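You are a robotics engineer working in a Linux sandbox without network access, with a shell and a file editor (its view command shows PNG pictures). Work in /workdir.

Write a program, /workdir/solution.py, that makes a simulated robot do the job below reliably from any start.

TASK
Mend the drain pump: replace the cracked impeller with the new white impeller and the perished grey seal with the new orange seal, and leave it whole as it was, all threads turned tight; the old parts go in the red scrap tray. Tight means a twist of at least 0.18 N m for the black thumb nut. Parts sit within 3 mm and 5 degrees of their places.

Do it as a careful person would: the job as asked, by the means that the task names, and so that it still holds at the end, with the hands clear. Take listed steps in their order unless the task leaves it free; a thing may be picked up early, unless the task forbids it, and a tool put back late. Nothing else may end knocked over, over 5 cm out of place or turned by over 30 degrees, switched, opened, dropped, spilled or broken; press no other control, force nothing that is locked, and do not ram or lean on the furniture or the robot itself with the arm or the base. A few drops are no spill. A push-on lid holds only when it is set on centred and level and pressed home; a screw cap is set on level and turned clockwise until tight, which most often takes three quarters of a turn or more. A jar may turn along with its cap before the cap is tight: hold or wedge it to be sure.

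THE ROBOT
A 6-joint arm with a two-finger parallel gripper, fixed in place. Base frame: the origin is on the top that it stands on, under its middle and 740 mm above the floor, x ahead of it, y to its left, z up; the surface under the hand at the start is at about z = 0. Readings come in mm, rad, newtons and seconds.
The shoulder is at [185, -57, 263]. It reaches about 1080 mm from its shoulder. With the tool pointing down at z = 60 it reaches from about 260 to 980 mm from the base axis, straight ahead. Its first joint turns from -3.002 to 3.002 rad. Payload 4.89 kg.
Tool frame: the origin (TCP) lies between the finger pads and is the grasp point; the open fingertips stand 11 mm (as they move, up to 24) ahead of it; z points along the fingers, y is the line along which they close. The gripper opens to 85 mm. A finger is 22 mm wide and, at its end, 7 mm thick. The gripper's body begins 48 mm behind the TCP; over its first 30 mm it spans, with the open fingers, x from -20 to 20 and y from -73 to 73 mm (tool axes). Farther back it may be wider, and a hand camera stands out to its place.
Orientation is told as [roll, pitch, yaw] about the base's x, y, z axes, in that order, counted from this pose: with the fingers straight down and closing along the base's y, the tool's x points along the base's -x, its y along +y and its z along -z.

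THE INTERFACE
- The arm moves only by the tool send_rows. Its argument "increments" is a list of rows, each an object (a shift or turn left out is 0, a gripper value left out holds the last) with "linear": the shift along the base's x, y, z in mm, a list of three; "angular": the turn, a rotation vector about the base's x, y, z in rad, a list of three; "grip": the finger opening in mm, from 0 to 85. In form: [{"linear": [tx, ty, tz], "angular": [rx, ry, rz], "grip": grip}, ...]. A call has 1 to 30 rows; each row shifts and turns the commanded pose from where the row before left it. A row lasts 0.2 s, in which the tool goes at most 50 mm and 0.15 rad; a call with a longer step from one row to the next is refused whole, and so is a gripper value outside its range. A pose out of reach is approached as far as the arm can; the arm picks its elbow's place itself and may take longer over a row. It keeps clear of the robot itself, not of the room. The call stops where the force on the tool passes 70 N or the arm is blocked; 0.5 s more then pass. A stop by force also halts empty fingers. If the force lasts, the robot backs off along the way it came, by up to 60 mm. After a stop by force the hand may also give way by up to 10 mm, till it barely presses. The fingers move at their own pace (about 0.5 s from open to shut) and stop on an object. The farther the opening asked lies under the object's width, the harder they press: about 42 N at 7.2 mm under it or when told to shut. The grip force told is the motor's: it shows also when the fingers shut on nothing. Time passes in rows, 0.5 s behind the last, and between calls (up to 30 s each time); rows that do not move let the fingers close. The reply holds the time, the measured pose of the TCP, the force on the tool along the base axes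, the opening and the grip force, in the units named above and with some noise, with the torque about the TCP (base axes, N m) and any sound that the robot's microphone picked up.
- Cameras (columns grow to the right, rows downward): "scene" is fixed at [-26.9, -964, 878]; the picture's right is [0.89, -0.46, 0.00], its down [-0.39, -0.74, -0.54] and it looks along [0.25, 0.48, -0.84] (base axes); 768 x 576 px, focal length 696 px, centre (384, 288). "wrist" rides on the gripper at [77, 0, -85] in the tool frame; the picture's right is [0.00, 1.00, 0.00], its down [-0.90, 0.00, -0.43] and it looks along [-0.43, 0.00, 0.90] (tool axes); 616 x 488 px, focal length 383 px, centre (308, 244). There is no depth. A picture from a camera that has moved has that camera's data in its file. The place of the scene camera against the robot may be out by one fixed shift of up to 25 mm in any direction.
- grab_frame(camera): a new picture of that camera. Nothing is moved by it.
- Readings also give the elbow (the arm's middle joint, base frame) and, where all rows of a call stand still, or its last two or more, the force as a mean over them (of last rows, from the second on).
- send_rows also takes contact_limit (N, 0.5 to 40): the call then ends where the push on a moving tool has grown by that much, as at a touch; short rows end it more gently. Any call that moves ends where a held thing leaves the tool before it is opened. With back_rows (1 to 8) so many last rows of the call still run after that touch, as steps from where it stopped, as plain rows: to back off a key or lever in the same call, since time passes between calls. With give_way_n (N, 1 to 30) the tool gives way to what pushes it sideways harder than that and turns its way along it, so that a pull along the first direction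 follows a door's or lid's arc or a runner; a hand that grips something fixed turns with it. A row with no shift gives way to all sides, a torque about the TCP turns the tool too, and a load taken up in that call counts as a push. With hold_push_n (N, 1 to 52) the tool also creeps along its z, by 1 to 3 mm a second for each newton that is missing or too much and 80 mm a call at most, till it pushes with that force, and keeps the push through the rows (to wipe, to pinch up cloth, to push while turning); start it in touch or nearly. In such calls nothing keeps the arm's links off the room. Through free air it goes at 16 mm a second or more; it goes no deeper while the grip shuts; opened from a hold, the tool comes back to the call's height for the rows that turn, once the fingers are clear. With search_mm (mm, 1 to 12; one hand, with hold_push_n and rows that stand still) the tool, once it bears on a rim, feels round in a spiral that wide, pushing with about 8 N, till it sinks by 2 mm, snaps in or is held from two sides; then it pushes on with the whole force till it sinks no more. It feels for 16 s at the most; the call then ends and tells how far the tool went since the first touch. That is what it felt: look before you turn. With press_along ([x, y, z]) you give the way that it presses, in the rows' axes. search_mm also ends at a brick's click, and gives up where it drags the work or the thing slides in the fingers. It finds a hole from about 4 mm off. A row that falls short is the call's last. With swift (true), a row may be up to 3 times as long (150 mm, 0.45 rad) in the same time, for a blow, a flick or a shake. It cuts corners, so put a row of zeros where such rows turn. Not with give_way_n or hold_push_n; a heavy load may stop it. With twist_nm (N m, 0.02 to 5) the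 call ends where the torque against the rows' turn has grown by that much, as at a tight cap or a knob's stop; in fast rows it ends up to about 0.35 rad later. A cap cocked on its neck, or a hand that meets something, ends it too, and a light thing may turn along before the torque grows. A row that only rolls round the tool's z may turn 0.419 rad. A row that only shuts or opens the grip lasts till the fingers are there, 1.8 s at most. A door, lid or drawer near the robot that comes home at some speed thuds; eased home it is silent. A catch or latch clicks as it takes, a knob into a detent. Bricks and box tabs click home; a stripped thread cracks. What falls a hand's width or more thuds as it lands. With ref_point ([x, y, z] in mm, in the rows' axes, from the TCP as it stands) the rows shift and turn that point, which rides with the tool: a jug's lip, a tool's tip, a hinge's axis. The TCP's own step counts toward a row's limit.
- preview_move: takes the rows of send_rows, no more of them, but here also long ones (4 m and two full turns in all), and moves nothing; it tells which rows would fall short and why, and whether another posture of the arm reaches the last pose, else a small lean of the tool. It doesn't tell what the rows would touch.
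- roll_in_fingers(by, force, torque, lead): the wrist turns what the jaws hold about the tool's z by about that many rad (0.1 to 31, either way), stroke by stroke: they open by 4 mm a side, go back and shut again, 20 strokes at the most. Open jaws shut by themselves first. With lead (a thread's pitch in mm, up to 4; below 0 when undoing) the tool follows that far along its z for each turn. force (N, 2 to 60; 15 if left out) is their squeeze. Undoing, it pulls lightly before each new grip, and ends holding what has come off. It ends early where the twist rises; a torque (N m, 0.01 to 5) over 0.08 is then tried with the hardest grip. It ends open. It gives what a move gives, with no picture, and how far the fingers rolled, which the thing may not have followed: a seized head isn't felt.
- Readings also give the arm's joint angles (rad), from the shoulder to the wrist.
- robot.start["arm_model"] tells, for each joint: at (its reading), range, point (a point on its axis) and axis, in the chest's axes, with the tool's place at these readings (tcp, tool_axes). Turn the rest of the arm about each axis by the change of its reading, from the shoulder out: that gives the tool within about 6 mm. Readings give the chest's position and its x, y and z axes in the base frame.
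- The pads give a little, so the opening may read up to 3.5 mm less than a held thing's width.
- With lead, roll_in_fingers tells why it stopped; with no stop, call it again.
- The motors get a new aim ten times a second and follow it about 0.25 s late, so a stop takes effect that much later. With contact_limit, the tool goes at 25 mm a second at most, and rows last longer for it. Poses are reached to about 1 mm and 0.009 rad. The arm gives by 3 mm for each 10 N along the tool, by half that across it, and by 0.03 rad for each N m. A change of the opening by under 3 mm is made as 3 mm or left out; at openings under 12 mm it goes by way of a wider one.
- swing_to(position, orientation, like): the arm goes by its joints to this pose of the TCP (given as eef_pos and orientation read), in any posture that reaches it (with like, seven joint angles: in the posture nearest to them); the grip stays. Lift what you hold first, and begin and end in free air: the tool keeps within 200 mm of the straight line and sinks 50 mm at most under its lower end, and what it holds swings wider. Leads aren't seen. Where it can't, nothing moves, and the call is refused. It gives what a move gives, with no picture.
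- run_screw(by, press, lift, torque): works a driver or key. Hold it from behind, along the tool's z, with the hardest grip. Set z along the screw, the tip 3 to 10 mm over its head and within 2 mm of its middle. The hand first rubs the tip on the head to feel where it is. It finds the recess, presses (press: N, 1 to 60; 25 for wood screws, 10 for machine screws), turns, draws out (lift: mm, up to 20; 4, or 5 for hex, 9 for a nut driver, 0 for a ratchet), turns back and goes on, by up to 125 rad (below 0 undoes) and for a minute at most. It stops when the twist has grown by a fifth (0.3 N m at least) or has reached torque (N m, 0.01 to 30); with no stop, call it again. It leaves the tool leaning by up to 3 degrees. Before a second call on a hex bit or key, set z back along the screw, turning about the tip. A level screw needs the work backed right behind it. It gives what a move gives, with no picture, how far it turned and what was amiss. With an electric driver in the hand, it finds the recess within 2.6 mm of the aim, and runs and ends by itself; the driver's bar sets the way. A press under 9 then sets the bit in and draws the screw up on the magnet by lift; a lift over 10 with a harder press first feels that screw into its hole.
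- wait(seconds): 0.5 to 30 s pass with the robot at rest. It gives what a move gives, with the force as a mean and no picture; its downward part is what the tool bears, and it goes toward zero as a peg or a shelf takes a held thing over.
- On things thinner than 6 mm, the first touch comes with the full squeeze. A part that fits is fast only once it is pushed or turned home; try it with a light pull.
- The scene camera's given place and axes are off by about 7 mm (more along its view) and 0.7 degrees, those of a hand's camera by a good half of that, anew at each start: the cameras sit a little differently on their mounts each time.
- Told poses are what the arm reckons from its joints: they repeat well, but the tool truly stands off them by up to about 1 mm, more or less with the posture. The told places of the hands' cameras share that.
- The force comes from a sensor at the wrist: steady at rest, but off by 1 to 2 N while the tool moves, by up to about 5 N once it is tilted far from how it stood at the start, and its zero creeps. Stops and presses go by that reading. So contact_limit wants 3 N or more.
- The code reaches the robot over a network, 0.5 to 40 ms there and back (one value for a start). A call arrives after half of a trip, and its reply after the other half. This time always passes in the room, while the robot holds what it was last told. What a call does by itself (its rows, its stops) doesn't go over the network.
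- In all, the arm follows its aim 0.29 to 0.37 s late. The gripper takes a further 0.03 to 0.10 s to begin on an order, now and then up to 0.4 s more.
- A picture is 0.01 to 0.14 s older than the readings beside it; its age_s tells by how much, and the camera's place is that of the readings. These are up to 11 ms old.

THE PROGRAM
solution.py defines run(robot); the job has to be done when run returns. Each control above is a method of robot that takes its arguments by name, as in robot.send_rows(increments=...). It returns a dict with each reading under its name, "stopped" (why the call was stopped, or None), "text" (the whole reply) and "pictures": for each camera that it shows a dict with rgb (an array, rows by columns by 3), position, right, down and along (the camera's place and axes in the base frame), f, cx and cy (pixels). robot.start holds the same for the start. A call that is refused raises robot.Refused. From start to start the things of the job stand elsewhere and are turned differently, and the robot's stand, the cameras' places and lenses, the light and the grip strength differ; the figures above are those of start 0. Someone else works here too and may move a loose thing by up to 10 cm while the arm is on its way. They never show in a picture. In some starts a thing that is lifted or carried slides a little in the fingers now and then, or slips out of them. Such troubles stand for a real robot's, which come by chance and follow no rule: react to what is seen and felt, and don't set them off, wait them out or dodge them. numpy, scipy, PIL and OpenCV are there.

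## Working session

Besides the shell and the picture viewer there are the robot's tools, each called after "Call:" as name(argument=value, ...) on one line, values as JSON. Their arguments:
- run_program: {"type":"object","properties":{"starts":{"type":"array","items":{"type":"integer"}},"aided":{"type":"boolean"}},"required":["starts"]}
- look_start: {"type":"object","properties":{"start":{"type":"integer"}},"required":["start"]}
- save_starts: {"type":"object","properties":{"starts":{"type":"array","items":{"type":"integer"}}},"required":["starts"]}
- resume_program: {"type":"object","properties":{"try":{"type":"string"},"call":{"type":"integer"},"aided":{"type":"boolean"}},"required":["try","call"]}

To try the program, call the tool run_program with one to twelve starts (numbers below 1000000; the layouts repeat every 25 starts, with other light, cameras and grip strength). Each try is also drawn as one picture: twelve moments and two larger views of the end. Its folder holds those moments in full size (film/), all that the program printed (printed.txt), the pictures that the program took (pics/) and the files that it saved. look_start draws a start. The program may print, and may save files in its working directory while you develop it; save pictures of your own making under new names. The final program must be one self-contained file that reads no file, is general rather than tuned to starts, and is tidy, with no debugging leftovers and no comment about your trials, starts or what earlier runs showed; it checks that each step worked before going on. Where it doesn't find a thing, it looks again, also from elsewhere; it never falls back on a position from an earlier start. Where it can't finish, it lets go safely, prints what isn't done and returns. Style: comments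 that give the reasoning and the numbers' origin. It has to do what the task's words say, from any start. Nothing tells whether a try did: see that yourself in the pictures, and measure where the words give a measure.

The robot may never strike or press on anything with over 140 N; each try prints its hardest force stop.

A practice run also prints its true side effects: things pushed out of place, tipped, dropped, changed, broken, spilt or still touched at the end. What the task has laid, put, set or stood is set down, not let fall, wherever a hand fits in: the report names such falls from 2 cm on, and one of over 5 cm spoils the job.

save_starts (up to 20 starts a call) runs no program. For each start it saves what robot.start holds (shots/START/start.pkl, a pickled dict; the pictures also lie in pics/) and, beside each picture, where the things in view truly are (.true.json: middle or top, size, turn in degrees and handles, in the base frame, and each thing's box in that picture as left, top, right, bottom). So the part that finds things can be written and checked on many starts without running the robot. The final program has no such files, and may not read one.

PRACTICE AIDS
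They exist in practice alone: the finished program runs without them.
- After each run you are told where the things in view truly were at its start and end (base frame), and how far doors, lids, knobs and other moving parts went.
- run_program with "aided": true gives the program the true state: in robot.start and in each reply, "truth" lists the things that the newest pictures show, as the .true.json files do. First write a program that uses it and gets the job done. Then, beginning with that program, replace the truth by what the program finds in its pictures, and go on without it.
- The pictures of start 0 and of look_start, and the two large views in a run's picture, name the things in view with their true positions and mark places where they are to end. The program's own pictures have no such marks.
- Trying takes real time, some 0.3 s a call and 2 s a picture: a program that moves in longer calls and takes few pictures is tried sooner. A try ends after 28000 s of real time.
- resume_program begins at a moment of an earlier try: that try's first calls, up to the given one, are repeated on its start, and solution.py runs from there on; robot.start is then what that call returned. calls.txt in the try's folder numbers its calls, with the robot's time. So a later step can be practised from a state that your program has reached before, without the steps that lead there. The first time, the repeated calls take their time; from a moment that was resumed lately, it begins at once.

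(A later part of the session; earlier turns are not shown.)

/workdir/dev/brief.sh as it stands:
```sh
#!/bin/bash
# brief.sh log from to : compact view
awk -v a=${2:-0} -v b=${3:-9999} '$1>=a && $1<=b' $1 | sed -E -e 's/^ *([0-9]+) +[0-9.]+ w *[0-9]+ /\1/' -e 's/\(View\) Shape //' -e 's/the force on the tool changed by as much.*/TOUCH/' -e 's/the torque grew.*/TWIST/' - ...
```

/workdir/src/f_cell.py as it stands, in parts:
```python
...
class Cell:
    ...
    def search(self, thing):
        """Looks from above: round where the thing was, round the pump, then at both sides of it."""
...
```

View /tmp/m.png

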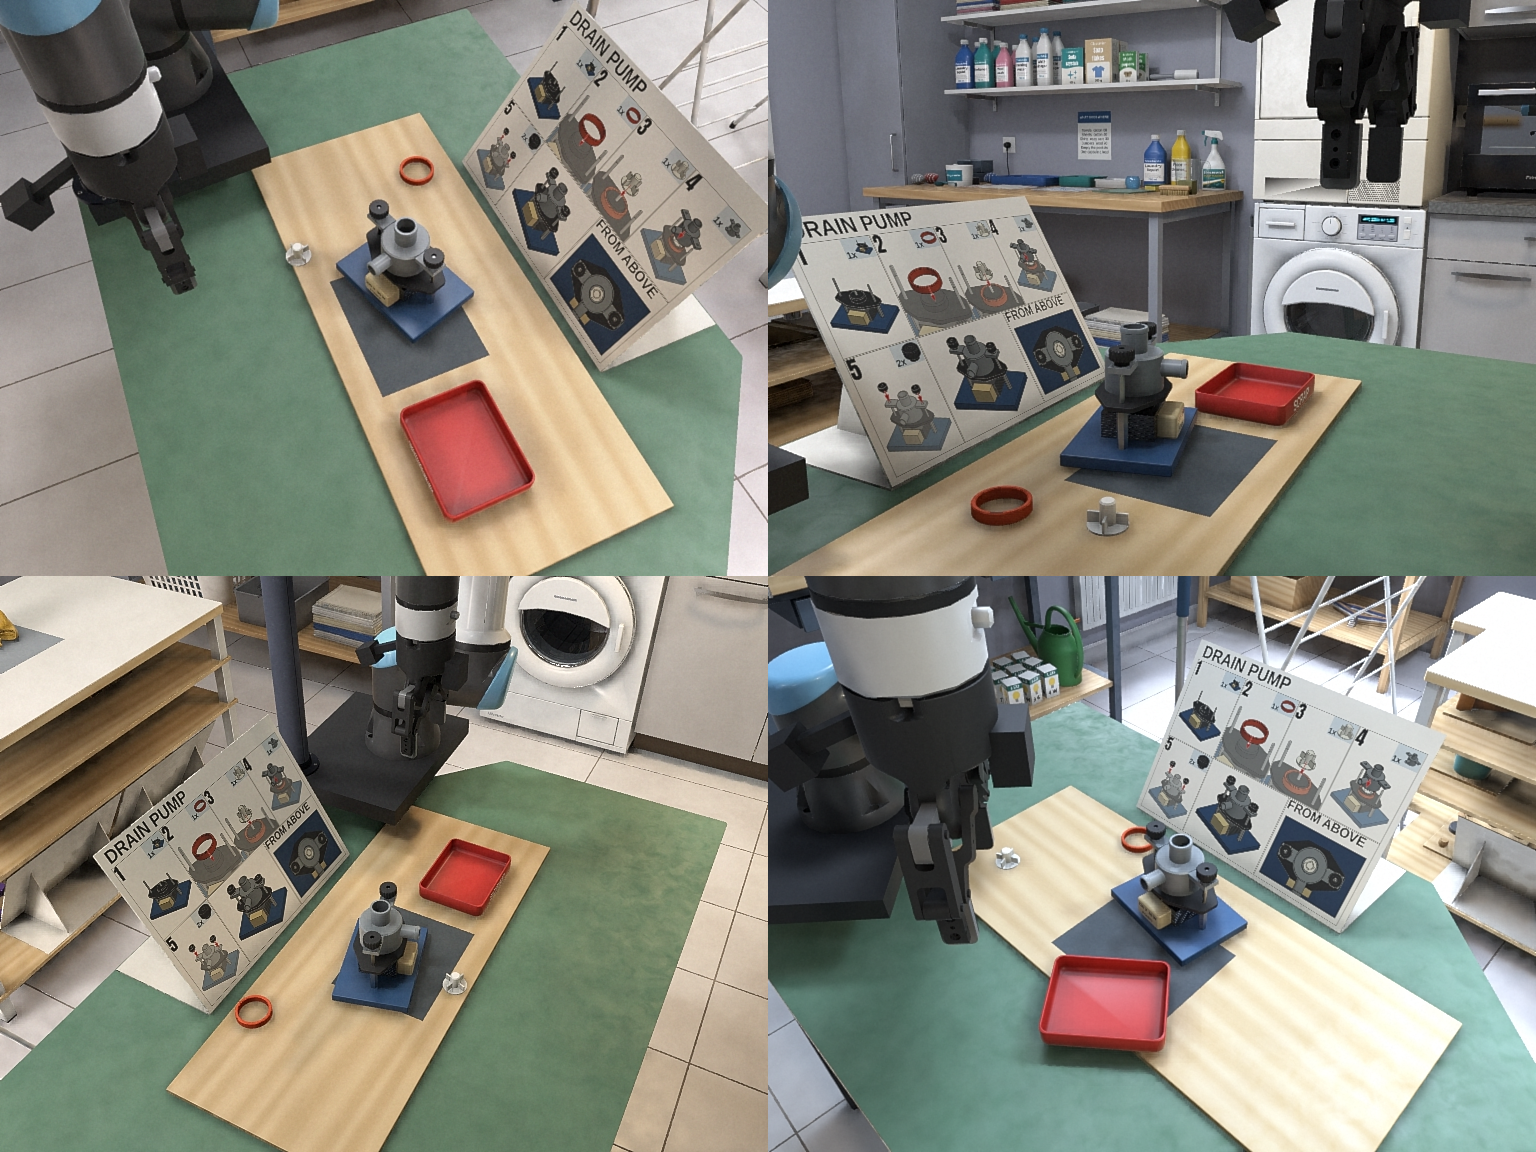

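```bash
cd /workdir; python3 - <<'E'
import re,glob
for f in sorted(glob.glob('runs/01[89]_*/log.txt')):
    sec=None; out={}
    for l in open(f):
        m=re.search(r'> (pull_seal|press_home new \w+|scrap|pick_up|lift_off \w+|park|insert \w+ \w+)',l)
        if m: sec=m.group(1)
        m=re.search(r'F\[(\S+), (\S+), (\S+)\]',l)
        if m and sec and sec.startswith(('pull','press')):
            z=float(m.group(3)); o=out.setdefault(sec,[0,0,'']); o[0]=min(o[0],z); o[1]=max(o[1],z)
        if 'heard' in l and sec: out.setdefault(sec,[0,0,''])[2]+=re.search(r"heard': '(\w+)",l).group(1)
        if 'search_mm' in l: out.setdefault(sec,[0,0,''])[2]+='SEARCH'
    print(f[5:16],{k[-12:]:(round(v[0]),round(v[1]),v[2]) for k,v in out.items()})
E
n=$(grep -E '> press_home new seal' runs/019_start2/log.txt | head -1 | awk '{print $1}'); W=150 dev/brief.sh runs/019_start2/log.txt $((n+5)) $((n+22))
```

```text
018_start0/ {}
018_start1/ {}
018_start12 {'_off cracked': (0, 0, 'pop'), 'pull_seal': (-3, 0, ''), 'ome new seal': (-1, 49, ''), 'new impeller': (-1, 27, 'snap')}
018_start14 {'_off cracked': (0, 0, 'pop'), 'pull_seal': (-3, 1, ''), 'ome new seal': (-1, 49, ''), 'new impeller': (-1, 29, 'snap'), 'second thumb': (0, 0, 'SEARCH')}
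018_start4/ {'_off cracked': (0, 0, 'pop'), 'pull_seal': (-3, 2, ''), 'ome new seal': (0, 48, ''), 'new impeller': (0, 40, 'snap'), ' first thumb': (0, 0, 'SEARCH')}
018_start6/ {'_off cracked': (0, 0, 'pop'), 'pull_seal': (-3, 2, ''), 'ome new seal': (-1, 48, ''), 'new impeller': (-1, 35, 'snap'), 'second thumb': (0, 0, 'SEARCH')}
019_start0/ {'_off cracked': (0, 0, 'pop'), 'pull_seal': (-3, 2, ''), 'ome new seal': (-1, 49, ''), 'new impeller': (0, 28, 'snap')}
019_start1/ {'_off cracked': (0, 0, 'pop'), 'pull_seal': (-3, 2, ''), 'ome new seal': (0, 48, ''), 'new impeller': (0, 17, 'snap')}
019_start10 {'_off cracked': (0, 0, 'pop'), 'pull_seal': (-4, 0, ''), 'ome new seal': (-1, 49, ''), 'new impeller': (-1, 29, 'snap')}
019_start11 {'_off cracked': (0, 0, 'pop'), 'pull_seal': (-3, 2, ''), 'ome new seal': (0, 48, ''), 'new impeller': (0, 21, 'snap')}
019_start13 {}
019_start15 {'_off cracked': (0, 0, 'pop'), 'pull_seal': (-3, 2, ''), 'ome new seal': (-1, 49, ''), 'new impeller': (-1, 39, 'snap')}
019_start2/ {'_off cracked': (0, 0, 'pop'), 'pull_seal': (-3, 2, ''), 'ome new seal': (-1, 48, ''), 'new impeller': (0, 26, 'snap')}
019_start3/ {'_off cracked': (0, 0, 'pop'), 'pull_seal': (-3, 2, '')}
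019_start5/ {'_off cracked': (0, 0, 'pop'), 'pull_seal': (-2, 1, ''), 'ome new seal': (0, 48, ''), 'new impeller': (0, 35, 'snap')}
019_start7/ {'_off cracked': (0, 0, 'pop'), 'pull_seal': (-3, 1, ''), 'ome new seal': (0, 48, ''), 'new impeller': (0, 29, 'snap'), 'second thumb': (0, 0, 'SEARCH')}
019_start8/ {'_off cracked': (0, 0, 'pop'), 'pull_seal': (-3, 2, ''), 'ome new seal': (-1, 49, ''), 'new impeller': (-1, 27, 'snap'), ' chamber 115': (0, 0, 'thud'), 'second thumb': (0, 0, 'SEARCH')}
019_start9/ {'park': (0, 0, 'thud'), '_off cracked': (0, 0, 'pop'), 'pull_seal': (-5, 1, ''), 'ome new seal': (-1, 49, ''), 'new impeller': (-1, 20, 'snap')}
238    . 4r [292.9,-549.6,127.5] [0.004,-0.002,-1.054] F[0.4,0.5,0.5] Tz0.01 g42.0/0 j-0.35   
239    . 2r [292.8,-551.2,122.6] [-0.009,0.002,-1.054] F[0.0,0.1,-0.1] Tz0.02 g42.0/0 j-0.34   
240    . 3r [293.6,-550.2,119.3] [0.003,-0.003,-1.054] F[-0.4,0.5,-0.1] Tz0.00 g42.0/0 j-0.34   
241    . 9r [293.4,-550.4,117.1] [0.003,-0.002,-1.054] F[-0.9,-0.1,0.5] Tz0.01 g42.0/0 j-0.34 in row 5: TOUCH
241        TRUTH new orange seal [([292.0,-551.0,88.0],-114.0,4)]
241   < feel True
241   > press 47
242    . 3r [292.8,-550.0,116.3] [0.003,-0.003,-1.054] F[0.1,0.09,3.05] Tz0.00 g42.0/0 j-0.34   
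242        TRUTH new orange seal [([292.0,-551.0,88.0],-114.0,3)]
243    . 3r [293.0,-549.7,115.4] [0.003,-0.002,-1.054] F[-1.46,2.45,8.19] Tz0.01 g42.0/1 j-0.34   
243        TRUTH new orange seal [([292.0,-551.0,88.0],-114.0,1)]
244    . 3r [292.9,-549.9,114.2] [0.003,-0.002,-1.054] F[-1.32,3.14,9.3] Tz0.00 g42.5/2 j-0.34   
244        TRUTH new orange seal [([292.0,-551.0,86.0],-114.0,1)]
245    . 3r [293.1,-549.6,113.3] [0.0,-0.003,-1.054] F[-2.0,2.59,12.36] Tz0.01 g42.5/2 j-0.34   
245        TRUTH new orange seal [([292.0,-551.0,85.0],-114.0,0)]
246    . 3r [292.5,-549.6,111.1] [0.004,-0.005,-1.054] F[0.02,2.65,14.75] Tz0.01 g42.7/3 j-0.35   
246        TRUTH new orange seal [([292.0,-551.0,83.0],-113.0,0)]
247    . 3r [292.6,-549.4,108.8] [0.002,-0.007,-1.054] F[-0.26,-0.19,13.62] Tz-0.01 g42.5/2 j-0.34   
247        TRUTH new orange seal [([292.0,-551.0,81.0],-114.0,0)]
248    . 3r [292.6,-549.4,108.6] [0.002,-0.007,-1.054] F[-0.99,1.47,20.6] Tz0.00 g42.7/4 j-0.35   
249    . 3r [292.5,-549.5,108.5] [0.004,-0.007,-1.054] F[-1.65,3.05,25.74] Tz-0.01 g43.2/5 j-0.35   
250    . 3r [292.5,-549.5,108.4] [0.004,-0.007,-1.054] F[-2.07,4.52,30.56] Tz0.00 g43.7/6 j-0.35   
251    . 3r [292.5,-549.6,108.4] [0.004,-0.004,-1.054] F[-2.71,5.1,37.18] Tz-0.02 g43.2/9 j-0.35   
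252    . 3r [292.3,-549.7,108.3] [0.005,-0.007,-1.054] F[-2.12,4.33,41.39] Tz0.00 g43.7/9 j-0.35   
253    . 3r [292.5,-549.8,108.3] [0.005,-0.007,-1.054] F[-2.31,6.32,48.36] Tz-0.05 g43.9/12 j-0.35   
254   . 2r [292.5,-546.3,128.4] [-0.002,0.009,-1.054] F[-0.3,0.2,-0.5] Tz-0.02 g41.3/0 j-0.34 in row 2: the held thing left the tool; the commande  
255   . 2r [293.0,-550.8,149.1] [0.002,0.0,-1.054] F[0.1,0.0,-0.3] Tz-0.01 g41.3/0 j-0.34   
255> put_on new impeller
255 > pick_up new impeller
255  > line_up new impeller 28
```

```bash
cd /workdir; ls; ls src dev runs | head -100; wc -l src/*; cat dev/build.sh; cat src/a_head.py src/b_fit.py
```

```text
dev
pics
runs
shots
solution.py
src
start0
dev:
ba.py
base.py
brief.sh
build.sh
c1.py
e1.py
e10.py
e11.py
e2.py
e3.py
e4.py
e5.py
e6.py
e7.py
e8.py
e9.py
faults.pkl
lib.py
mont.py
show.sh
src_018
t1.py
t10.py
t2.py
t3.py
t4.py
t5.py
t6.py
t7.py
t8.py
t9.py
trace.py

runs:
002_start1
004_start0
005_start0
006_start0
007_start0
008_start0
009_start0
010_start0
011_start0
012_start0
013_start0
014_start0
015_start0
016_start0
017_start1
017_start12
017_start14
017_start22
017_start4
017_start6
018_start0
018_start1
018_start12
018_start14
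018_start4
018_start6
019_start0
019_start1
019_start10
019_start11
019_start13
019_start15
019_start2
019_start3
019_start5
019_start7
019_start8
019_start9

src:
a_head.py
b_fit.py
c_models.py
d_search.py
e_arm.py
f_cell.py
g_job.py
   69 src/a_head.py
  274 src/b_fit.py
   55 src/c_models.py
  183 src/d_search.py
  166 src/e_arm.py
  269 src/f_cell.py
  375 src/g_job.py
 1391 total
#!/bin/bash
# build.sh [final|extra.py]
cd /workdir
if [ "$1" = final ]; then cat src/*.py > solution.py; else cat src/*.py $1 dev/trace.py > solution.py; fi
python3 -m pyflakes solution.py 2>/dev/null; python3 -c "import runpy,os; os.chdir('/tmp'); runpy.run_path('/workdir/solution.py')"; wc -l solution.py
import copy
import math

import cv2
import numpy as np
from scipy.spatial.transform import Rotation

PI = math.pi
UP = np.array([0.0, 0.0, 1.0])
FLIP = np.diag([-1.0, 1.0, -1.0])  # the tool's axes at orientation [0, 0, 0]


def wrap(angle, period=2 * PI):
    return (angle + period / 2) % period - period / 2


def turn(vector):
    return Rotation.from_rotvec(vector).as_matrix()


def rotvec(axes):
    return Rotation.from_matrix(axes).as_rotvec()


def unit(v):
    return v / (np.linalg.norm(v, axis=-1, keepdims=True) + 1e-12)


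class Pose:
    """A place and three axes (the columns of R)."""

    def __init__(self, p, R=np.eye(3)):
        self.p, self.R = np.array(p, float), R

    def __call__(self, points):
        return np.asarray(points, float) @ self.R.T + self.p

    def __mul__(self, other):
        return Pose(self(other.p), self.R @ other.R)

    def inverse(self):
        return Pose(-self.R.T @ self.p, self.R.T)

    def moved(self, step):
        """Shifted by step[:3] and turned on the spot by step[3:], in the outer axes."""
        return Pose(self.p + step[:3], turn(step[3:]) @ self.R)

    def raised(self, dz):
        return Pose(self.p + dz * UP, self.R)

    def at_height(self, z):
        return self.raised(z - self.p[2])

    @property
    def yaw(self):
        return math.atan2(-self.R[0, 1], self.R[1, 1])

    @property
    def lean(self):
        return math.acos(min(1.0, abs(self.R[2, 2])))


def upright(xy, z, yaw=0.0):
    return Pose([xy[0], xy[1], z], turn(yaw * UP))


def hand(xy, z, yaw, pitch=0.0):
    """The tool pointing down, pitched about the line along which it closes."""
    return Pose([xy[0], xy[1], z], turn(yaw * UP) @ turn([0, pitch, 0]) @ FLIP)


class Shape:
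    """A thing's visible edges, and the convex solids that hide edges behind them."""

    def __init__(self):
        self.points, self.tangents = np.zeros((0, 3)), np.zeros((0, 3))
        self.rods, self.solids = [], []

    def edge(self, points, tangents):
        self.points = np.vstack([self.points, points])
        self.tangents = np.vstack([self.tangents, np.broadcast_to(tangents, points.shape)])
        return self

    def line(self, a, b):
        a, b = np.array(a, float), np.array(b, float)
        n = max(2, int(np.linalg.norm(b - a) / 3))
        return self.edge(a + np.outer(np.linspace(0, 1, n + 2)[1:-1], b - a), unit(b - a))

    def circle(self, radius, z, at=Pose([0, 0, 0])):
        out = compass(max(16, int(3 * radius)))
        return self.edge(at(radius * out + z * UP), np.cross(UP, out) @ at.R.T)

    def solid(self, outline, z0, z1, at=Pose([0, 0, 0])):
        corners = np.array([[c[0], c[1], 0.0] for c in outline])
        normals = unit(np.cross(np.roll(corners, -1, 0) - corners, UP))
        normals *= np.sign(normals[0] @ (corners[0] - corners.mean(0)))
        levels = np.r_[np.sum(normals * corners, 1), z1, -z0]
        normals = np.vstack([normals, UP, -UP]) @ at.R.T
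        self.solids.append((normals, levels + normals @ at.p))
        return self

    def block(self, outline, z0, z1, rims=None):
        for z in (z0, z1) if rims is None else rims:
            for a, b in zip(outline, outline[1:] + outline[:1]):
                self.line([*a, z], [*b, z])
        return self.solid(outline, z0, z1)

    def rod(self, radius, z0, z1, at=Pose([0, 0, 0]), rims=None):
        for z in (z0, z1) if rims is None else rims:
            self.circle(radius, z, at)
        self.rods.append((radius, z0, z1, at))
        return self.solid(radius * compass(24), z0, z1, at)

    def tube(self, inner, outer, z0, z1):
        self.rods.append((outer, z0, z1, Pose([0, 0, 0])))
        out = compass(24)
        for a, b in zip(out, np.roll(out, 1, 0)):
            self.solid([(inner + 0.3) * a, outer * a, outer * b, (inner + 0.3) * b], z0, z1)
        return self.circle(inner, z0).circle(inner, z1).circle(outer, z0).circle(outer, z1)

    def plus(self, other, at=Pose([0, 0, 0]), edges=True):
        """A new shape: this one with another fixed to it."""
        both = Shape().edge(self.points, self.tangents)
        both.rods = list(self.rods)
        both.solids = self.solids + [(n @ at.R.T, d + n @ at.R.T @ at.p) for n, d in other.solids]
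        if edges:
            both.edge(at(other.points), other.tangents @ at.R.T)
            both.rods += [(r, z0, z1, at * own) for r, z0, z1, own in other.rods]
        return both

    def edges_from(self, eye):
        """All edges, with the rods' outlines as an eye at this place sees them."""
        seen = Shape().edge(self.points, self.tangents)
        for radius, z0, z1, at in self.rods:
            x, y, _ = at.inverse()(eye)
            if math.hypot(x, y) > 2 * radius and z1 - z0 > 6:
                for side in (-1, 1):
                    angle = math.atan2(y, x) + side * math.acos(radius / math.hypot(x, y))
                    foot = radius * np.array([math.cos(angle), math.sin(angle), 0])
                    seen.line(at(foot + z0 * UP), at(foot + z1 * UP))
        return seen.points, seen.tangents

    def hides(self, points, eye):
        """Which points have one of the solids between them and the eye."""
        hidden = np.zeros(len(points), bool)
        for normals, levels in self.solids:
            # Shrunk by 0.15 mm, so that a solid doesn't hide its own front edges.
            gap = levels - 0.15 - points @ normals.T
            rate = (eye - points) @ normals.T
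            t = gap / np.where(np.abs(rate) < 1e-9, 1e-9, rate)
            enter = np.where(rate < 0, t, 0).max(1)
            leave = np.where(rate >= 0, t, 1).min(1)
            hidden |= enter < leave
        return hidden


def compass(n):
    angles = np.arange(n) * 2 * PI / n
    return np.stack([np.cos(angles), np.sin(angles), 0 * angles], 1)


def rectangle(x0, x1, y0, y1):
    return [(x0, y0), (x1, y0), (x1, y1), (x0, y1)]


def tip_ahead(opening):
    """How far the fingertips stand ahead of the TCP: they swing on links 57.5 mm long."""
    return math.sqrt(57.5 ** 2 - (37 - (85.4 - opening) / 2) ** 2) - 33


def fingers(opening):
    """The gripper in the tool's frame, 2 mm too large so that its edges aren't matched."""
    shape, tip = Shape(), tip_ahead(opening)
    for side in (-1, 1):
        pad = side * (opening / 2 - 2)
        shape.solid(rectangle(-13, 13, pad, pad + side * 12), tip - 40, tip + 2)
        shape.solid(rectangle(-15, 15, pad, pad + side * 21), tip - 50, tip - 16)
        shape.solid(rectangle(-21, 21, pad, side * 75), tip - 80, tip - 36)
    return shape.solid(rectangle(-22, 22, -75, 75), -110, -46)


class View:
    """One picture, with the camera's place corrected by what calibration has found."""

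    def __init__(self, picture, tool=None, opening=85.0, fault=None, gains=1.0):
        self.rgb = picture['rgb'].astype(np.float32)
        self.told = Pose(picture['position'],
                         Rotation.from_matrix(np.array([picture['right'], picture['down'], picture['along']]).T).as_matrix())
        self.f, self.centre = picture['f'], np.array([picture['cx'], picture['cy']]) - 0.5
        self.tool, self.gains = tool, gains
        self.fault = np.zeros(6) if fault is None else fault
        self.blockers = Shape() if tool is None else Shape().plus(fingers(opening), tool, False)
        # The power lifts the dark parts, so that black on grey still makes an edge.
        self.tone = cv2.GaussianBlur((self.rgb / 255) ** 0.7, (0, 0), 0.6)
        self.grain = {}

    def from_tool(self):
        """The same picture, with the tool's frame for its world."""
        view, back = copy.copy(self), self.tool.inverse()
        view.told, view.blockers = back * self.told, Shape().plus(self.blockers, back, False)
        return view

    def camera(self, fault=None):
        fault = self.fault if fault is None else fault
        return self.told * Pose(fault[:3], turn(fault[3:6]))

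    def project(self, points, fault=None):
        local = self.camera(fault).inverse()(points)
        return self.centre + self.f * local[..., :2] / np.maximum(local[..., 2:], 1.0)

    def mask(self, colour):
        return colour(*tints(cv2.GaussianBlur(self.rgb * self.gains, (0, 0), 0.8))).astype(np.float32)

    def inside(self, pixels, margin=3):
        size = np.array(self.rgb.shape[1::-1])
        return np.all((pixels > margin) & (pixels < size - 1 - margin), -1)

    def outline(self, shape, pose):
        """The shape's edges in view: points in its own frame, pixels and normals there."""
        eye = self.camera().p
        points, tangents = shape.edges_from(pose.inverse()(eye))
        pixels = self.project(pose(points))
        ahead = self.project(pose(points + 0.5 * tangents)) - pixels
        length = np.linalg.norm(ahead, axis=1)
        keep = (self.inside(pixels) & (length > 0.25 * length.max())
                & ~shape.hides(points, pose.inverse()(eye)) & ~self.blockers.hides(pose(points), eye))
        return points[keep], pixels[keep], unit(ahead[keep])[:, ::-1] * [1, -1]

    def nearest_edges(self, pixels, normals, reach):
        """Along each normal, the offset in pixels and the strength of the likeliest edge."""
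        steps = np.arange(-reach - 1, reach + 1.1, 0.5)
        profile = 0
        for aside in (-1.2, 0, 1.2):
            spots = (pixels + aside * normals[:, ::-1] * [1, -1])[:, None] + normals[:, None] * steps[:, None]
            profile = profile + sample(self.tone, spots) / 3
        slope = np.linalg.norm(profile[:, 2:] - profile[:, :-2], axis=2)
        left, middle, right = slope[:, :-2], slope[:, 1:-1], slope[:, 2:]
        merit = np.where((middle >= left) & (middle > right), np.sqrt(middle), 0) * np.exp(-(steps[2:-2] / reach) ** 2)
        pick = np.arange(len(pixels)), merit.argmax(1)
        bend = np.minimum(left[pick] - 2 * middle[pick] + right[pick], -1e-6)
        offsets = steps[2:-2][pick[1]] + np.clip(0.25 * (left[pick] - right[pick]) / bend, -0.25, 0.25)
        return offsets, np.where(merit[pick] > 0, middle[pick], 0)

    def edge_field(self, blur):
        """Edge strength by direction (as the doubled angle), spread over some pixels."""
        if blur not in self.grain:
            gx, gy = (cv2.Sobel(self.tone, cv2.CV_32F, *d) / 8 for d in ((1, 0), (0, 1)))
            field = np.dstack([(gx * gx - gy * gy).sum(2), (2 * gx * gy).sum(2)])
            field /= np.linalg.norm(field, axis=2, keepdims=True) + CLEAR_EDGE ** 2
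            self.grain[blur] = cv2.GaussianBlur(field, (0, 0), blur)
        return self.grain[blur]


CLEAR_EDGE = 0.025  # step in tone per pixel; the cameras' grain stays under half of it


def sample(image, pixels):
    pixels = pixels.astype(np.float32)
    return cv2.remap(image, pixels[..., 0], pixels[..., 1], cv2.INTER_LINEAR)


def slide(view, shape, pose, span, turns=(0.0,)):
    """The best match when the shape is slid over its plane by up to span and turned."""
    scale = view.f / np.linalg.norm(view.camera().p - pose.p)
    step = max(1.5 / scale, span / 14)
    field = view.edge_field(round(max(1.0, 0.6 * step * scale), 1))
    shifts = np.arange(-math.ceil(span / step), math.ceil(span / step) + 1) * step
    shifts = np.array([[x, y, 0] for x in shifts for y in shifts])
    best = (-1.0, pose)
    for angle in turns:
        turned = pose.moved([0, 0, 0, 0, 0, angle])
        points, _, normals = view.outline(shape, turned)
        if len(points) < 12:
            continue
        every = max(1, len(points) // 200)
        points, (nx, ny) = points[::every], normals[::every].T
        seen = sample(field, view.project(turned(points) + shifts[:, None]))
        scores = (seen[..., 0] * (nx * nx - ny * ny) + seen[..., 1] * 2 * nx * ny).mean(1)
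        if scores.max() > best[0]:
            best = (scores.max(), Pose(turned.p + shifts[scores.argmax()], turned.R))
    return best


def solve(matches, pose, freedom, fault, trust):
    """Robust least squares of edge offsets over the pose and the camera's fault.

    freedom and trust hold how far each of their numbers may be expected to go; 0 fixes it.
    """
    spread = np.r_[freedom, trust]
    free = np.flatnonzero(spread)

    def offsets(x):
        moved = pose.moved(x[:6])
        return np.concatenate([np.sum((view.project(moved(points), fault + x[6:]) - pixels) * normals, 1)
                               for view, points, pixels, normals, _ in matches])

    strength = np.concatenate([m[4] for m in matches])
    x = np.zeros(len(spread))
    first = offsets(x)
    slopes = np.stack([(offsets(1e-3 * spread[i] * np.eye(len(x))[i]) - first) / 1e-3 for i in free], 1)
    known = (np.r_[np.zeros(6), fault] / np.where(spread > 0, spread, 1))[free]
    step = np.zeros(len(free))
    for _ in range(8):
        left = first + slopes @ step
        width = max(0.35, 1.5 * np.median(np.abs(left[strength > 0.3])) if strength.max() > 0.3 else 1)
        weights = strength / (1 + (left / width) ** 2) / width ** 2
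        step = -np.linalg.solve(slopes.T * weights @ slopes + np.eye(len(free)), slopes.T * weights @ first + known)
    x[free] = step * spread[free]
    return pose.moved(x[:6]), fault + x[6:]


def match(view, shape, pose, reach):
    points, pixels, normals = view.outline(shape, pose)
    if len(points) == 0:
        return view, points, pixels, normals, np.zeros(0)
    offsets, strength = view.nearest_edges(pixels, normals, reach)
    return view, points, pixels + normals * offsets[:, None], normals, strength ** 2 / (strength ** 2 + CLEAR_EDGE ** 2)


ON_TOP = (5, 5, 0, 0, 0, 0.1)  # a thing on a level top can only slide and turn
NO_FAULT = np.zeros(6)


def fit(views, shape, pose, freedom=ON_TOP, trust=NO_FAULT, reaches=(4, 3, 2, 2, 1.5)):
    """Draws the shape onto the pictures' edges. Gives the pose and the share of edges met."""
    fault = views[0].fault
    for reach in reaches:
        matches = [match(view, shape, pose, reach) for view in views]
        if sum(len(m[1]) for m in matches) < 12:
            return pose, 0.0
        pose, fault = solve(matches, pose, freedom, fault, trust)
        for view in views:
            view.fault = fault
    return pose, float(np.mean([agreement(view, shape, pose) for view in views]))


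def agreement(view, shape, pose):
    """The share of the shape's edges that the picture shows within a pixel."""
    points, pixels, normals = view.outline(shape, pose)
    if len(points) < 12:
        return 0.0
    offsets, strength = view.nearest_edges(pixels, normals, 2)
    return float(np.mean((np.abs(offsets) < 1) & (strength > 0.7 * CLEAR_EDGE)))
```

```bash
cd /workdir; cat src/c_models.py src/d_search.py
```

```text
# The parts as measured in the wrist camera's pictures, in mm. Each has its origin in the middle
# of its underside, save the motor, whose heights count from the table. The studs lie along the
# pump's x, the outlet points along its -y.
BOARD, FLANGE, EAR, STUD_TOP, STUD_X = 9.0, 75.0, 117.0, 131.0, 54.0
IMPELLER_SEAT, TRAY_FLOOR = 88.0, 4.0
THREAD = 6.0  # a nut rises by this much before its thread lets go


def make_motor():
    shape = Shape().block(rectangle(-84.9, 84.9, -59.8, 59.8), BOARD, 23)
    half = [(68, -14), (68, 14), (22, 40), (-22, 40)]
    shape.block(half + [(-x, -y) for x, y in half], 70, 73.8)
    shape.solid(rectangle(-28, 28, -53, -20), 25, 62).solid(rectangle(-33, 33, -25, 25), 21, 70)
    shape.rod(22.7, FLANGE, 84.8, rims=[84.8])
    for x in (-STUD_X, STUD_X):
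        shape.rod(2.8, FLANGE, 129.5, Pose([x, 0, 0]), rims=[129.5])
    return shape


def make_chamber():
    shape = Shape().rod(33.1, 0, 39.8).rod(15.1, 42, 69.8, rims=[69.8]).circle(12.2, 69.8)
    for side in (-1, 1):
        ear = [(side * 34, -12), (side * 66.2, -12), (side * 66.2, 12), (side * 34, 12)]
        shape.solid(ear, 35, 41.8).circle(4.1, 41.8, Pose([side * STUD_X, 0, 0]))
        for z in (35, 41.8):
            for a, b in zip(ear, ear[1:]):
                shape.line([*a, z], [*b, z])
    outlet = Pose([0, 0, 24.8], turn([PI / 2, 0, 0]))
    return shape.rod(10.1, 33, 54, outlet, rims=[]).solid(11 * compass(24), 54, 59, outlet).circle(9.7, 60.1, outlet)


def make_impeller():
    shape = Shape().rod(19.1, 0, 1.8, rims=[1.8]).rod(7.55, 1.8, 22.7, rims=[22.7]).circle(6.3, 24.7)
    vane = Shape().solid(rectangle(7, 18.7, -1.2, 1.2), 2, 12.4)
    for y in (-1.2, 1.2):
        vane.line([7.5, y, 12.4], [18.7, y, 12.4]).line([18.7, y, 2.6], [18.7, y, 12.4])
    for k in range(4):
        shape = shape.plus(vane, upright((0, 0), 0, k * PI / 2))
    return shape


def make_tray():
    shape = Shape()
    for wall in (0, 2.4):
        for side in (-1, 1):
            shape.line([-62, side * (60 - wall), 27.1], [62, side * (60 - wall), 27.1])
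            shape.line([side * (75 - wall), -47, 27.1], [side * (75 - wall), 47, 27.1])
    return shape


MOTOR, CHAMBER, IMPELLER, TRAY = make_motor(), make_chamber(), make_impeller(), make_tray()
NUT = Shape().rod(13.55, 7.3, 16.6).circle(3.1, 18).solid(8 * compass(12), 0, 7)
SEAL = Shape().tube(23.3, 27.85, 1.6, 11.4)


def tints(rgb):
    """Red over green and green over blue, as shares of the whole light, and the brightness."""
    r, g, b = np.moveaxis(rgb, -1, 0)
    whole = r + g + b + 1
    return (r - g) / whole, (g - b) / whole, whole / 3


def white_balance(rgb):
    """Gains that undo a camera's colour cast, by the table's green."""
    pixels = cv2.GaussianBlur(rgb.astype(np.float32), (0, 0), 1.5).reshape(-1, 3)
    green = pixels[is_green(*tints(pixels))]
    if len(green) < 2000:
        return np.ones(3, np.float32)
    mean = np.median(green, 0)
    return (TABLE_GREEN * mean.sum() / mean).astype(np.float32)


TABLE_GREEN = np.array([0.301, 0.379, 0.320])  # its shares of red, green and blue in white light


# Colours only point out where to try a shape, so their bounds are wide enough for any cast.
def is_wood(rg, gb, light):
    yellow = np.interp(light, (190, 235), (0.068, 0.035))  # glare washes it out
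    return (rg > -0.003) & (rg < 0.11) & (gb > yellow / 2) & (gb < 0.15) & (rg + gb > yellow) & (light > 70)


def is_green(rg, gb, light):
    return (rg < -0.035) & (gb > 0.005) & (light > 30)


def is_blue(rg, gb, light):
    return (rg + gb < -0.08) & (gb < -0.03) & (light > 25)


def is_red(rg, gb, light):
    return (rg > 0.13) & (gb < 0.05) & (light > 35)


def is_orange(rg, gb, light):
    return (rg > 0.13) & (gb > 0.03) & (light > 35)


def is_pale(rg, gb, light):
    return (rg > -0.03) & (rg < 0.05) & (np.abs(gb) < 0.035) & (light > 95)


def is_grey(rg, gb, light):
    return (np.abs(rg + 0.01) < 0.03) & (gb > -0.06) & (gb < 0.025) & (light > 70)


def is_stained(rg, gb, light):
    return (rg > 0) & (rg < 0.12) & (gb > 0.02) & (light > 50) & (light < 170)


def is_dark(rg, gb, light):
    return (np.abs(rg) < 0.07) & (np.abs(gb) < 0.07) & (light < 105)


class Part:
    """A kind of thing, as the search knows it.

    Its colour covers a patch of about this size at this level over its origin, and it looks the
    same after a turn by period (0 for a round thing).
    """

    def __init__(self, name, shape, colour, size, level, period=0.0):
        self.name, self.shape, self.colour = name, shape, colour
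        self.size, self.level, self.period = size, level, period
        self.radius = size[0] / 2

    def turns(self):
        """The turns to try from the patch's own; a step moves the rim by some 5 mm."""
        step = 5 / self.radius
        if self.period < PI:
            return np.arange(0, self.period + 1e-9, step)
        return np.concatenate([half + step * np.arange(-3, 4) for half in np.arange(0, self.period - 1, PI)])


class Chart:
    """A square grid on the table, seen from above."""

    def __init__(self, middle, reach, cell):
        steps = np.arange(-reach, reach + cell, cell)
        self.xy = np.stack(np.meshgrid(middle[0] + steps, middle[1] + steps, indexing='ij'), -1)
        self.cell = cell

    def paint(self, views, colour, z):
        """Which cells, at this height, show this colour in any of the views."""
        cells = np.dstack([self.xy, np.full(self.xy.shape[:2], z)])
        return np.max([sample(view.mask(colour), view.project(cells)) for view in views], 0)

    def patches(self, layer, size):
        """How much better the layer fills a rectangle than the band round it, and at which turn."""
        band = 4 + 0.12 * size[0]
        half = math.ceil((math.hypot(*size) / 2 + band) / self.cell)
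        x, y = np.mgrid[-half:half + 1, -half:half + 1] * self.cell
        angles = np.arange(18) * PI / 18 if size[0] != size[1] else np.zeros(1)
        scores = []
        for c, s in zip(np.cos(angles), np.sin(angles)):
            beyond = np.maximum(np.abs(c * x + s * y) - size[0] / 2, np.abs(c * y - s * x) - size[1] / 2)
            inner, outer = beyond <= 0, (beyond > 0) & (beyond <= band)
            scores.append(cv2.filter2D(layer, -1, (inner / inner.sum() - outer / outer.sum()).astype(np.float32)))
        return np.max(scores, 0), angles[np.argmax(scores, 0)]

    def blur(self, layer, mm):
        return cv2.GaussianBlur(layer.astype(np.float32), (0, 0), mm / self.cell)

    def opened(self, mask, mm):
        """The mask without what is narrower than this."""
        size = round(mm / self.cell) | 1
        brush = cv2.getStructuringElement(cv2.MORPH_ELLIPSE, (size, size))
        return cv2.morphologyEx(mask.astype(np.uint8), cv2.MORPH_OPEN, brush) > 0

    def depth(self, mask):
        """How far each cell lies inside the mask, in mm; below 0 outside it."""
        inner, outer = (cv2.distanceTransform(m.astype(np.uint8), cv2.DIST_L2, 5) for m in (mask, ~mask))
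        return (inner - outer) * self.cell

    def at(self, layer, xy):
        index = np.round((np.asarray(xy)[..., :2] - self.xy[0, 0]) / self.cell).astype(int)
        index = np.clip(index, 0, len(layer) - 1)
        return layer[index[..., 0], index[..., 1]]

    def away(self, xy):
        return np.linalg.norm(self.xy - np.asarray(xy)[:2], axis=-1)

    def peaks(self, layer, least, apart, count):
        layer, found = layer.copy(), []
        while len(found) < count and layer.max() > least:
            found.append(self.xy.reshape(-1, 2)[layer.argmax()])
            layer[self.away(found[-1]) < apart] = least
        return found


def board_guesses(view, hub):
    """Where, in the arm's reach, a view from afar shows the most wood with blue on it."""
    chart = Chart(hub, 1000, 8)
    wood = chart.paint([view], is_wood, BOARD)
    blue = chart.paint([view], is_blue, BOARD) * (chart.blur(wood, 50) > 0.2)
    reach = (chart.away(hub) > 380) & (chart.away(hub) < 760)
    return chart.peaks(chart.blur(wood + 4 * blue, 120) * reach, 0.1, 350, 2)


class Ground:
    """What pictures from above tell of the work top round a place on the board."""

    def __init__(self, views, middle):
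        chart = self.chart = Chart(middle, 600, 4)
        wood, green, red = (chart.paint(views, colour, BOARD) > 0.5 for colour in (is_wood, is_green, is_red))
        # The pump and the mat may cut the board's wood in pieces; other wood lies far off.
        _, pieces = cv2.connectedComponents(chart.opened(wood, 24).astype(np.uint8))
        near = np.unique(pieces[(chart.away(middle) < 200) & (pieces > 0)])
        board = np.zeros(wood.shape, np.uint8)
        if len(near):
            cv2.fillConvexPoly(board, cv2.convexHull(cv2.findNonZero(np.isin(pieces, near).astype(np.uint8))), 1)
        board = board > 0
        self.board = chart.depth(board)
        self.bare = np.maximum(chart.depth(~chart.opened(~wood, 8) & board), chart.depth(~chart.opened(~green, 8) & ~board))
        # All that isn't board, table or tray (the leaflet, the robot's foot) counts as tall.
        _, pieces = cv2.connectedComponents((~chart.opened(~(board | green | red), 44)).astype(np.uint8))
        self.room = chart.depth(pieces == max(1, chart.at(pieces, middle)))

    def height(self, xy):
        return BOARD if self.chart.at(self.board, xy) > -2 else 0.0


def sightings(views, part, chart, allowed, height):
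    """The poses at which the part's colour stands out, with how well its shape fits, the best first.

    height tells for a place how high the part's origin would lie there.
    """
    paint = chart.paint(views, part.colour, height(chart.xy.mean((0, 1))) + part.level)
    scores, angles = chart.patches(paint, part.size)
    found = []
    for xy in chart.peaks(scores * allowed, max(0.06, 0.2 * (scores * allowed).max()), part.radius, 6):
        guess = upright(xy, height(xy), chart.at(angles, xy))
        view = max(views, key=lambda v: len(v.outline(part.shape, guess)[0]))
        _, pose = slide(view, part.shape, guess, 10 + 0.15 * part.radius, part.turns())
        pose, share = fit([view], part.shape, pose)
        found.append((share, pose))
    return sorted(found, key=lambda f: -f[0])
```

```bash
cd /workdir; cat src/e_arm.py
```

```text
class Mishap(Exception):
    """A step went wrong in a way that a fresh look and another try may mend."""


class Dropped(Mishap):
    """What the hand carried has left it."""


STILL = {}  # a row that doesn't move
ROLL = 2.85  # the wrist rolls to 3.05 rad either way
STIFFNESS = np.array([6.5, 6.5, 3.0])  # N per mm, with the tool pointing down


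class Arm:
    """Moves in the base frame. Every move counts from the measured pose, so errors don't add up."""

    def __init__(self, robot):
        self.robot, start = robot, robot.start
        self.heard = ''
        self.note(start)
        model = start['arm_model']
        self.hub = (start['chest position'] + np.array(model['point'][0]) @ start['chest axes'])[:2]
        # The wrist stands this far beside the plane in which the arm bends.
        self.side = abs(np.subtract(model['tcp'], model['point'][0]) @ model['axis'][1])
        self.mount = self.tool.inverse() * View(start['pictures']['wrist']).told
        self.carrying = False

    def note(self, reply):
        self.tool = Pose(reply['eef_pos'], Rotation.from_euler('xyz', reply['orientation']).as_matrix() @ FLIP)
        self.opening, self.roll = reply['grip_width'], reply['joint angles'][6]
        self.force, self.twist = np.array(reply.get('mean force', reply['contact_force'])), reply['torque'][2]
        self.heard += str(reply.get('heard', ''))
        self.stopped = reply['stopped'] or next((key for key in reply if 'out of reach' in key), '')

    def send(self, rows, **options):
        """Runs the rows and tells whether they all ran."""
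        for first in range(0, len(rows), 30):
            self.note(self.robot.send_rows(increments=rows[first:first + 30], **options))
            if self.carrying and 'left the tool' in self.stopped:
                raise Dropped('the part slipped from the fingers')
            if self.stopped:
                return False
        return True

    def heading(self, pose):
        """The first joint's angle at this pose; the wrist lies 142 mm behind the TCP."""
        x, y = pose([0, 0, -142])[:2] - self.hub
        return math.atan2(y, x) - math.asin(min(1.0, self.side / math.hypot(x, y)))

    def roll_at(self, pose):
        return wrap(self.heading(pose) - pose.yaw)

    def rolled(self, xy, z, roll, pitch=0.0):
        """The pose at this place in which the wrist has about this roll."""
        return hand(xy, z, self.heading(hand(xy, z, 0)) - roll, pitch)

    def path(self, start, goal, step=45.0, angle=0.14):
        """Rows that go round the robot, and turn the way that keeps the wrist off its stops."""
        def polar(pose):
            x, y = pose.p[:2] - self.hub
            lean = rotvec(turn(-pose.yaw * UP) @ pose.R @ FLIP)
            return np.r_[math.hypot(x, y), math.atan2(y, x), pose.p[2], pose.yaw, lean]

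        begin = polar(start)
        change = polar(goal) - begin
        change[1] = wrap(change[1])
        change[3] = wrap(self.heading(goal) - self.heading(start)) - self.roll_at(goal) + self.roll_at(start)
        length = np.linalg.norm([change[0], change[1] * (begin[0] + max(0, change[0])), change[2]])
        count = max(1, math.ceil(max(length / step, np.linalg.norm(change[3:]) / angle)))
        rows, last = [], start
        for share in np.arange(1, count + 1) / count:
            r, bearing, z, yaw, *lean = begin + share * change
            here = Pose([*(self.hub + [r * math.cos(bearing), r * math.sin(bearing)]), z], turn(yaw * UP) @ turn(lean) @ FLIP)
            rows.append({'linear': (here.p - last.p).tolist(), 'angular': rotvec(here.R @ last.R.T).tolist()})
            last = here
        return rows

    def go(self, goal, opening=None):
        """A move through free air, as far as the arm reaches."""
        for _ in range(3):
            rows = self.path(self.tool, goal) + [STILL]
            if opening is not None:
                rows[0]['grip'] = opening
            if self.send(rows) or 'reach' in self.stopped:
                return
            # Fingertips that pressed on a part count as having held it; that stop is harmless.
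            if 'left the tool' not in self.stopped:
                break
        raise Mishap('the arm met something on its way')

    def rise(self, z):
        if self.tool.p[2] < z - 3:
            self.go(self.tool.at_height(z))

    def travel(self, goal, clear, opening=None):
        """Up to the clear height, across and down; a small correction is made where the hand is."""
        if np.linalg.norm((goal.p - self.tool.p)[:2]) > 12 or np.linalg.norm(rotvec(goal.R @ self.tool.R.T)) > 0.2:
            self.rise(clear)
            self.go(goal.at_height(max(clear, goal.p[2])), opening)
            if goal.p[2] >= clear or np.linalg.norm((goal.p - self.tool.p)[:2]) > 12:
                return
        self.go(goal, opening)

    def reaches(self, goal, clear):
        over = goal.at_height(clear)
        rows = self.path(self.tool, over, 120, 0.6) + self.path(over, goal, 120)
        return 'would fall short' not in self.robot.preview_move(increments=rows)

    def settle(self, goal):
        """A move ends up to 1 mm off its aim; a few small ones halve that."""
        for _ in range(3):
            if np.abs(goal.p - self.tool.p).max() < 0.5 and np.linalg.norm(rotvec(goal.R @ self.tool.R.T)) < 0.012:
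                return
            self.send(self.path(self.tool, goal))

    def feel(self, z, limit=3.0, step=1.5):
        """Goes straight up or down to this height. Tells whether a touch stopped it on the way."""
        way = z - self.tool.p[2]
        count = max(1, math.ceil(abs(way) / step))
        self.send([{'linear': [0, 0, way / count]}] * count, contact_limit=limit)
        return 'force' in self.stopped

    def lower(self, goal, limit=5.0):
        """Comes down on the goal from above, mending its line on the way. Tells whether it touched.

        The joints' play depends on the way they last moved, so the corrections go downward too.
        """
        for above in (8, 3, 0):
            if self.tool.p[2] > goal.p[2] + above + 1 or above == 0:
                self.send(self.path(self.tool, goal.raised(above), 4 if above else 1.5), contact_limit=limit)
                if 'force' in self.stopped:
                    return True
        return False

    def ease(self):
        """Gives way to what pushes on the hand, so that it doesn't jump when the fingers open."""
        for _ in range(3):
            self.send([STILL, STILL])
            if np.abs(self.force).max() < 2:
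                return
            self.send([{'linear': np.clip(0.9 * self.force / STIFFNESS, -15, 15).tolist()}])

    def grip(self, opening, rest=0):
        self.send([{'grip': opening}] + [STILL] * rest)

    def spin(self, angle, lead=0.0, step=0.41, **options):
        """Turns about the vertical, rising by lead for each turn anticlockwise."""
        count = max(1, math.ceil(abs(angle) / step))
        row = {'angular': [0, 0, angle / count], 'linear': [0, 0, lead * angle / count / (2 * PI)]}
        return self.send([row] * count, **options)

    def spin_to(self, roll):
        self.spin(self.roll - roll)

    def press(self, force):
        """Pushes down ever harder, till something snaps home or the force is reached."""
        self.heard = ''
        for _ in range(30):
            if self.force[2] > force or 'snap' in self.heard:
                return
            # Pushed along the tool, the arm also leans sideways; that is taken out as it comes.
            shift = np.clip(0.7 * self.force / STIFFNESS, -1, 1)
            shift[2] = -np.clip((force + 2 - self.force[2]) / STIFFNESS[2], 0.7, 2.5)
            self.send([{'linear': shift.tolist()}, STILL, STILL])
```

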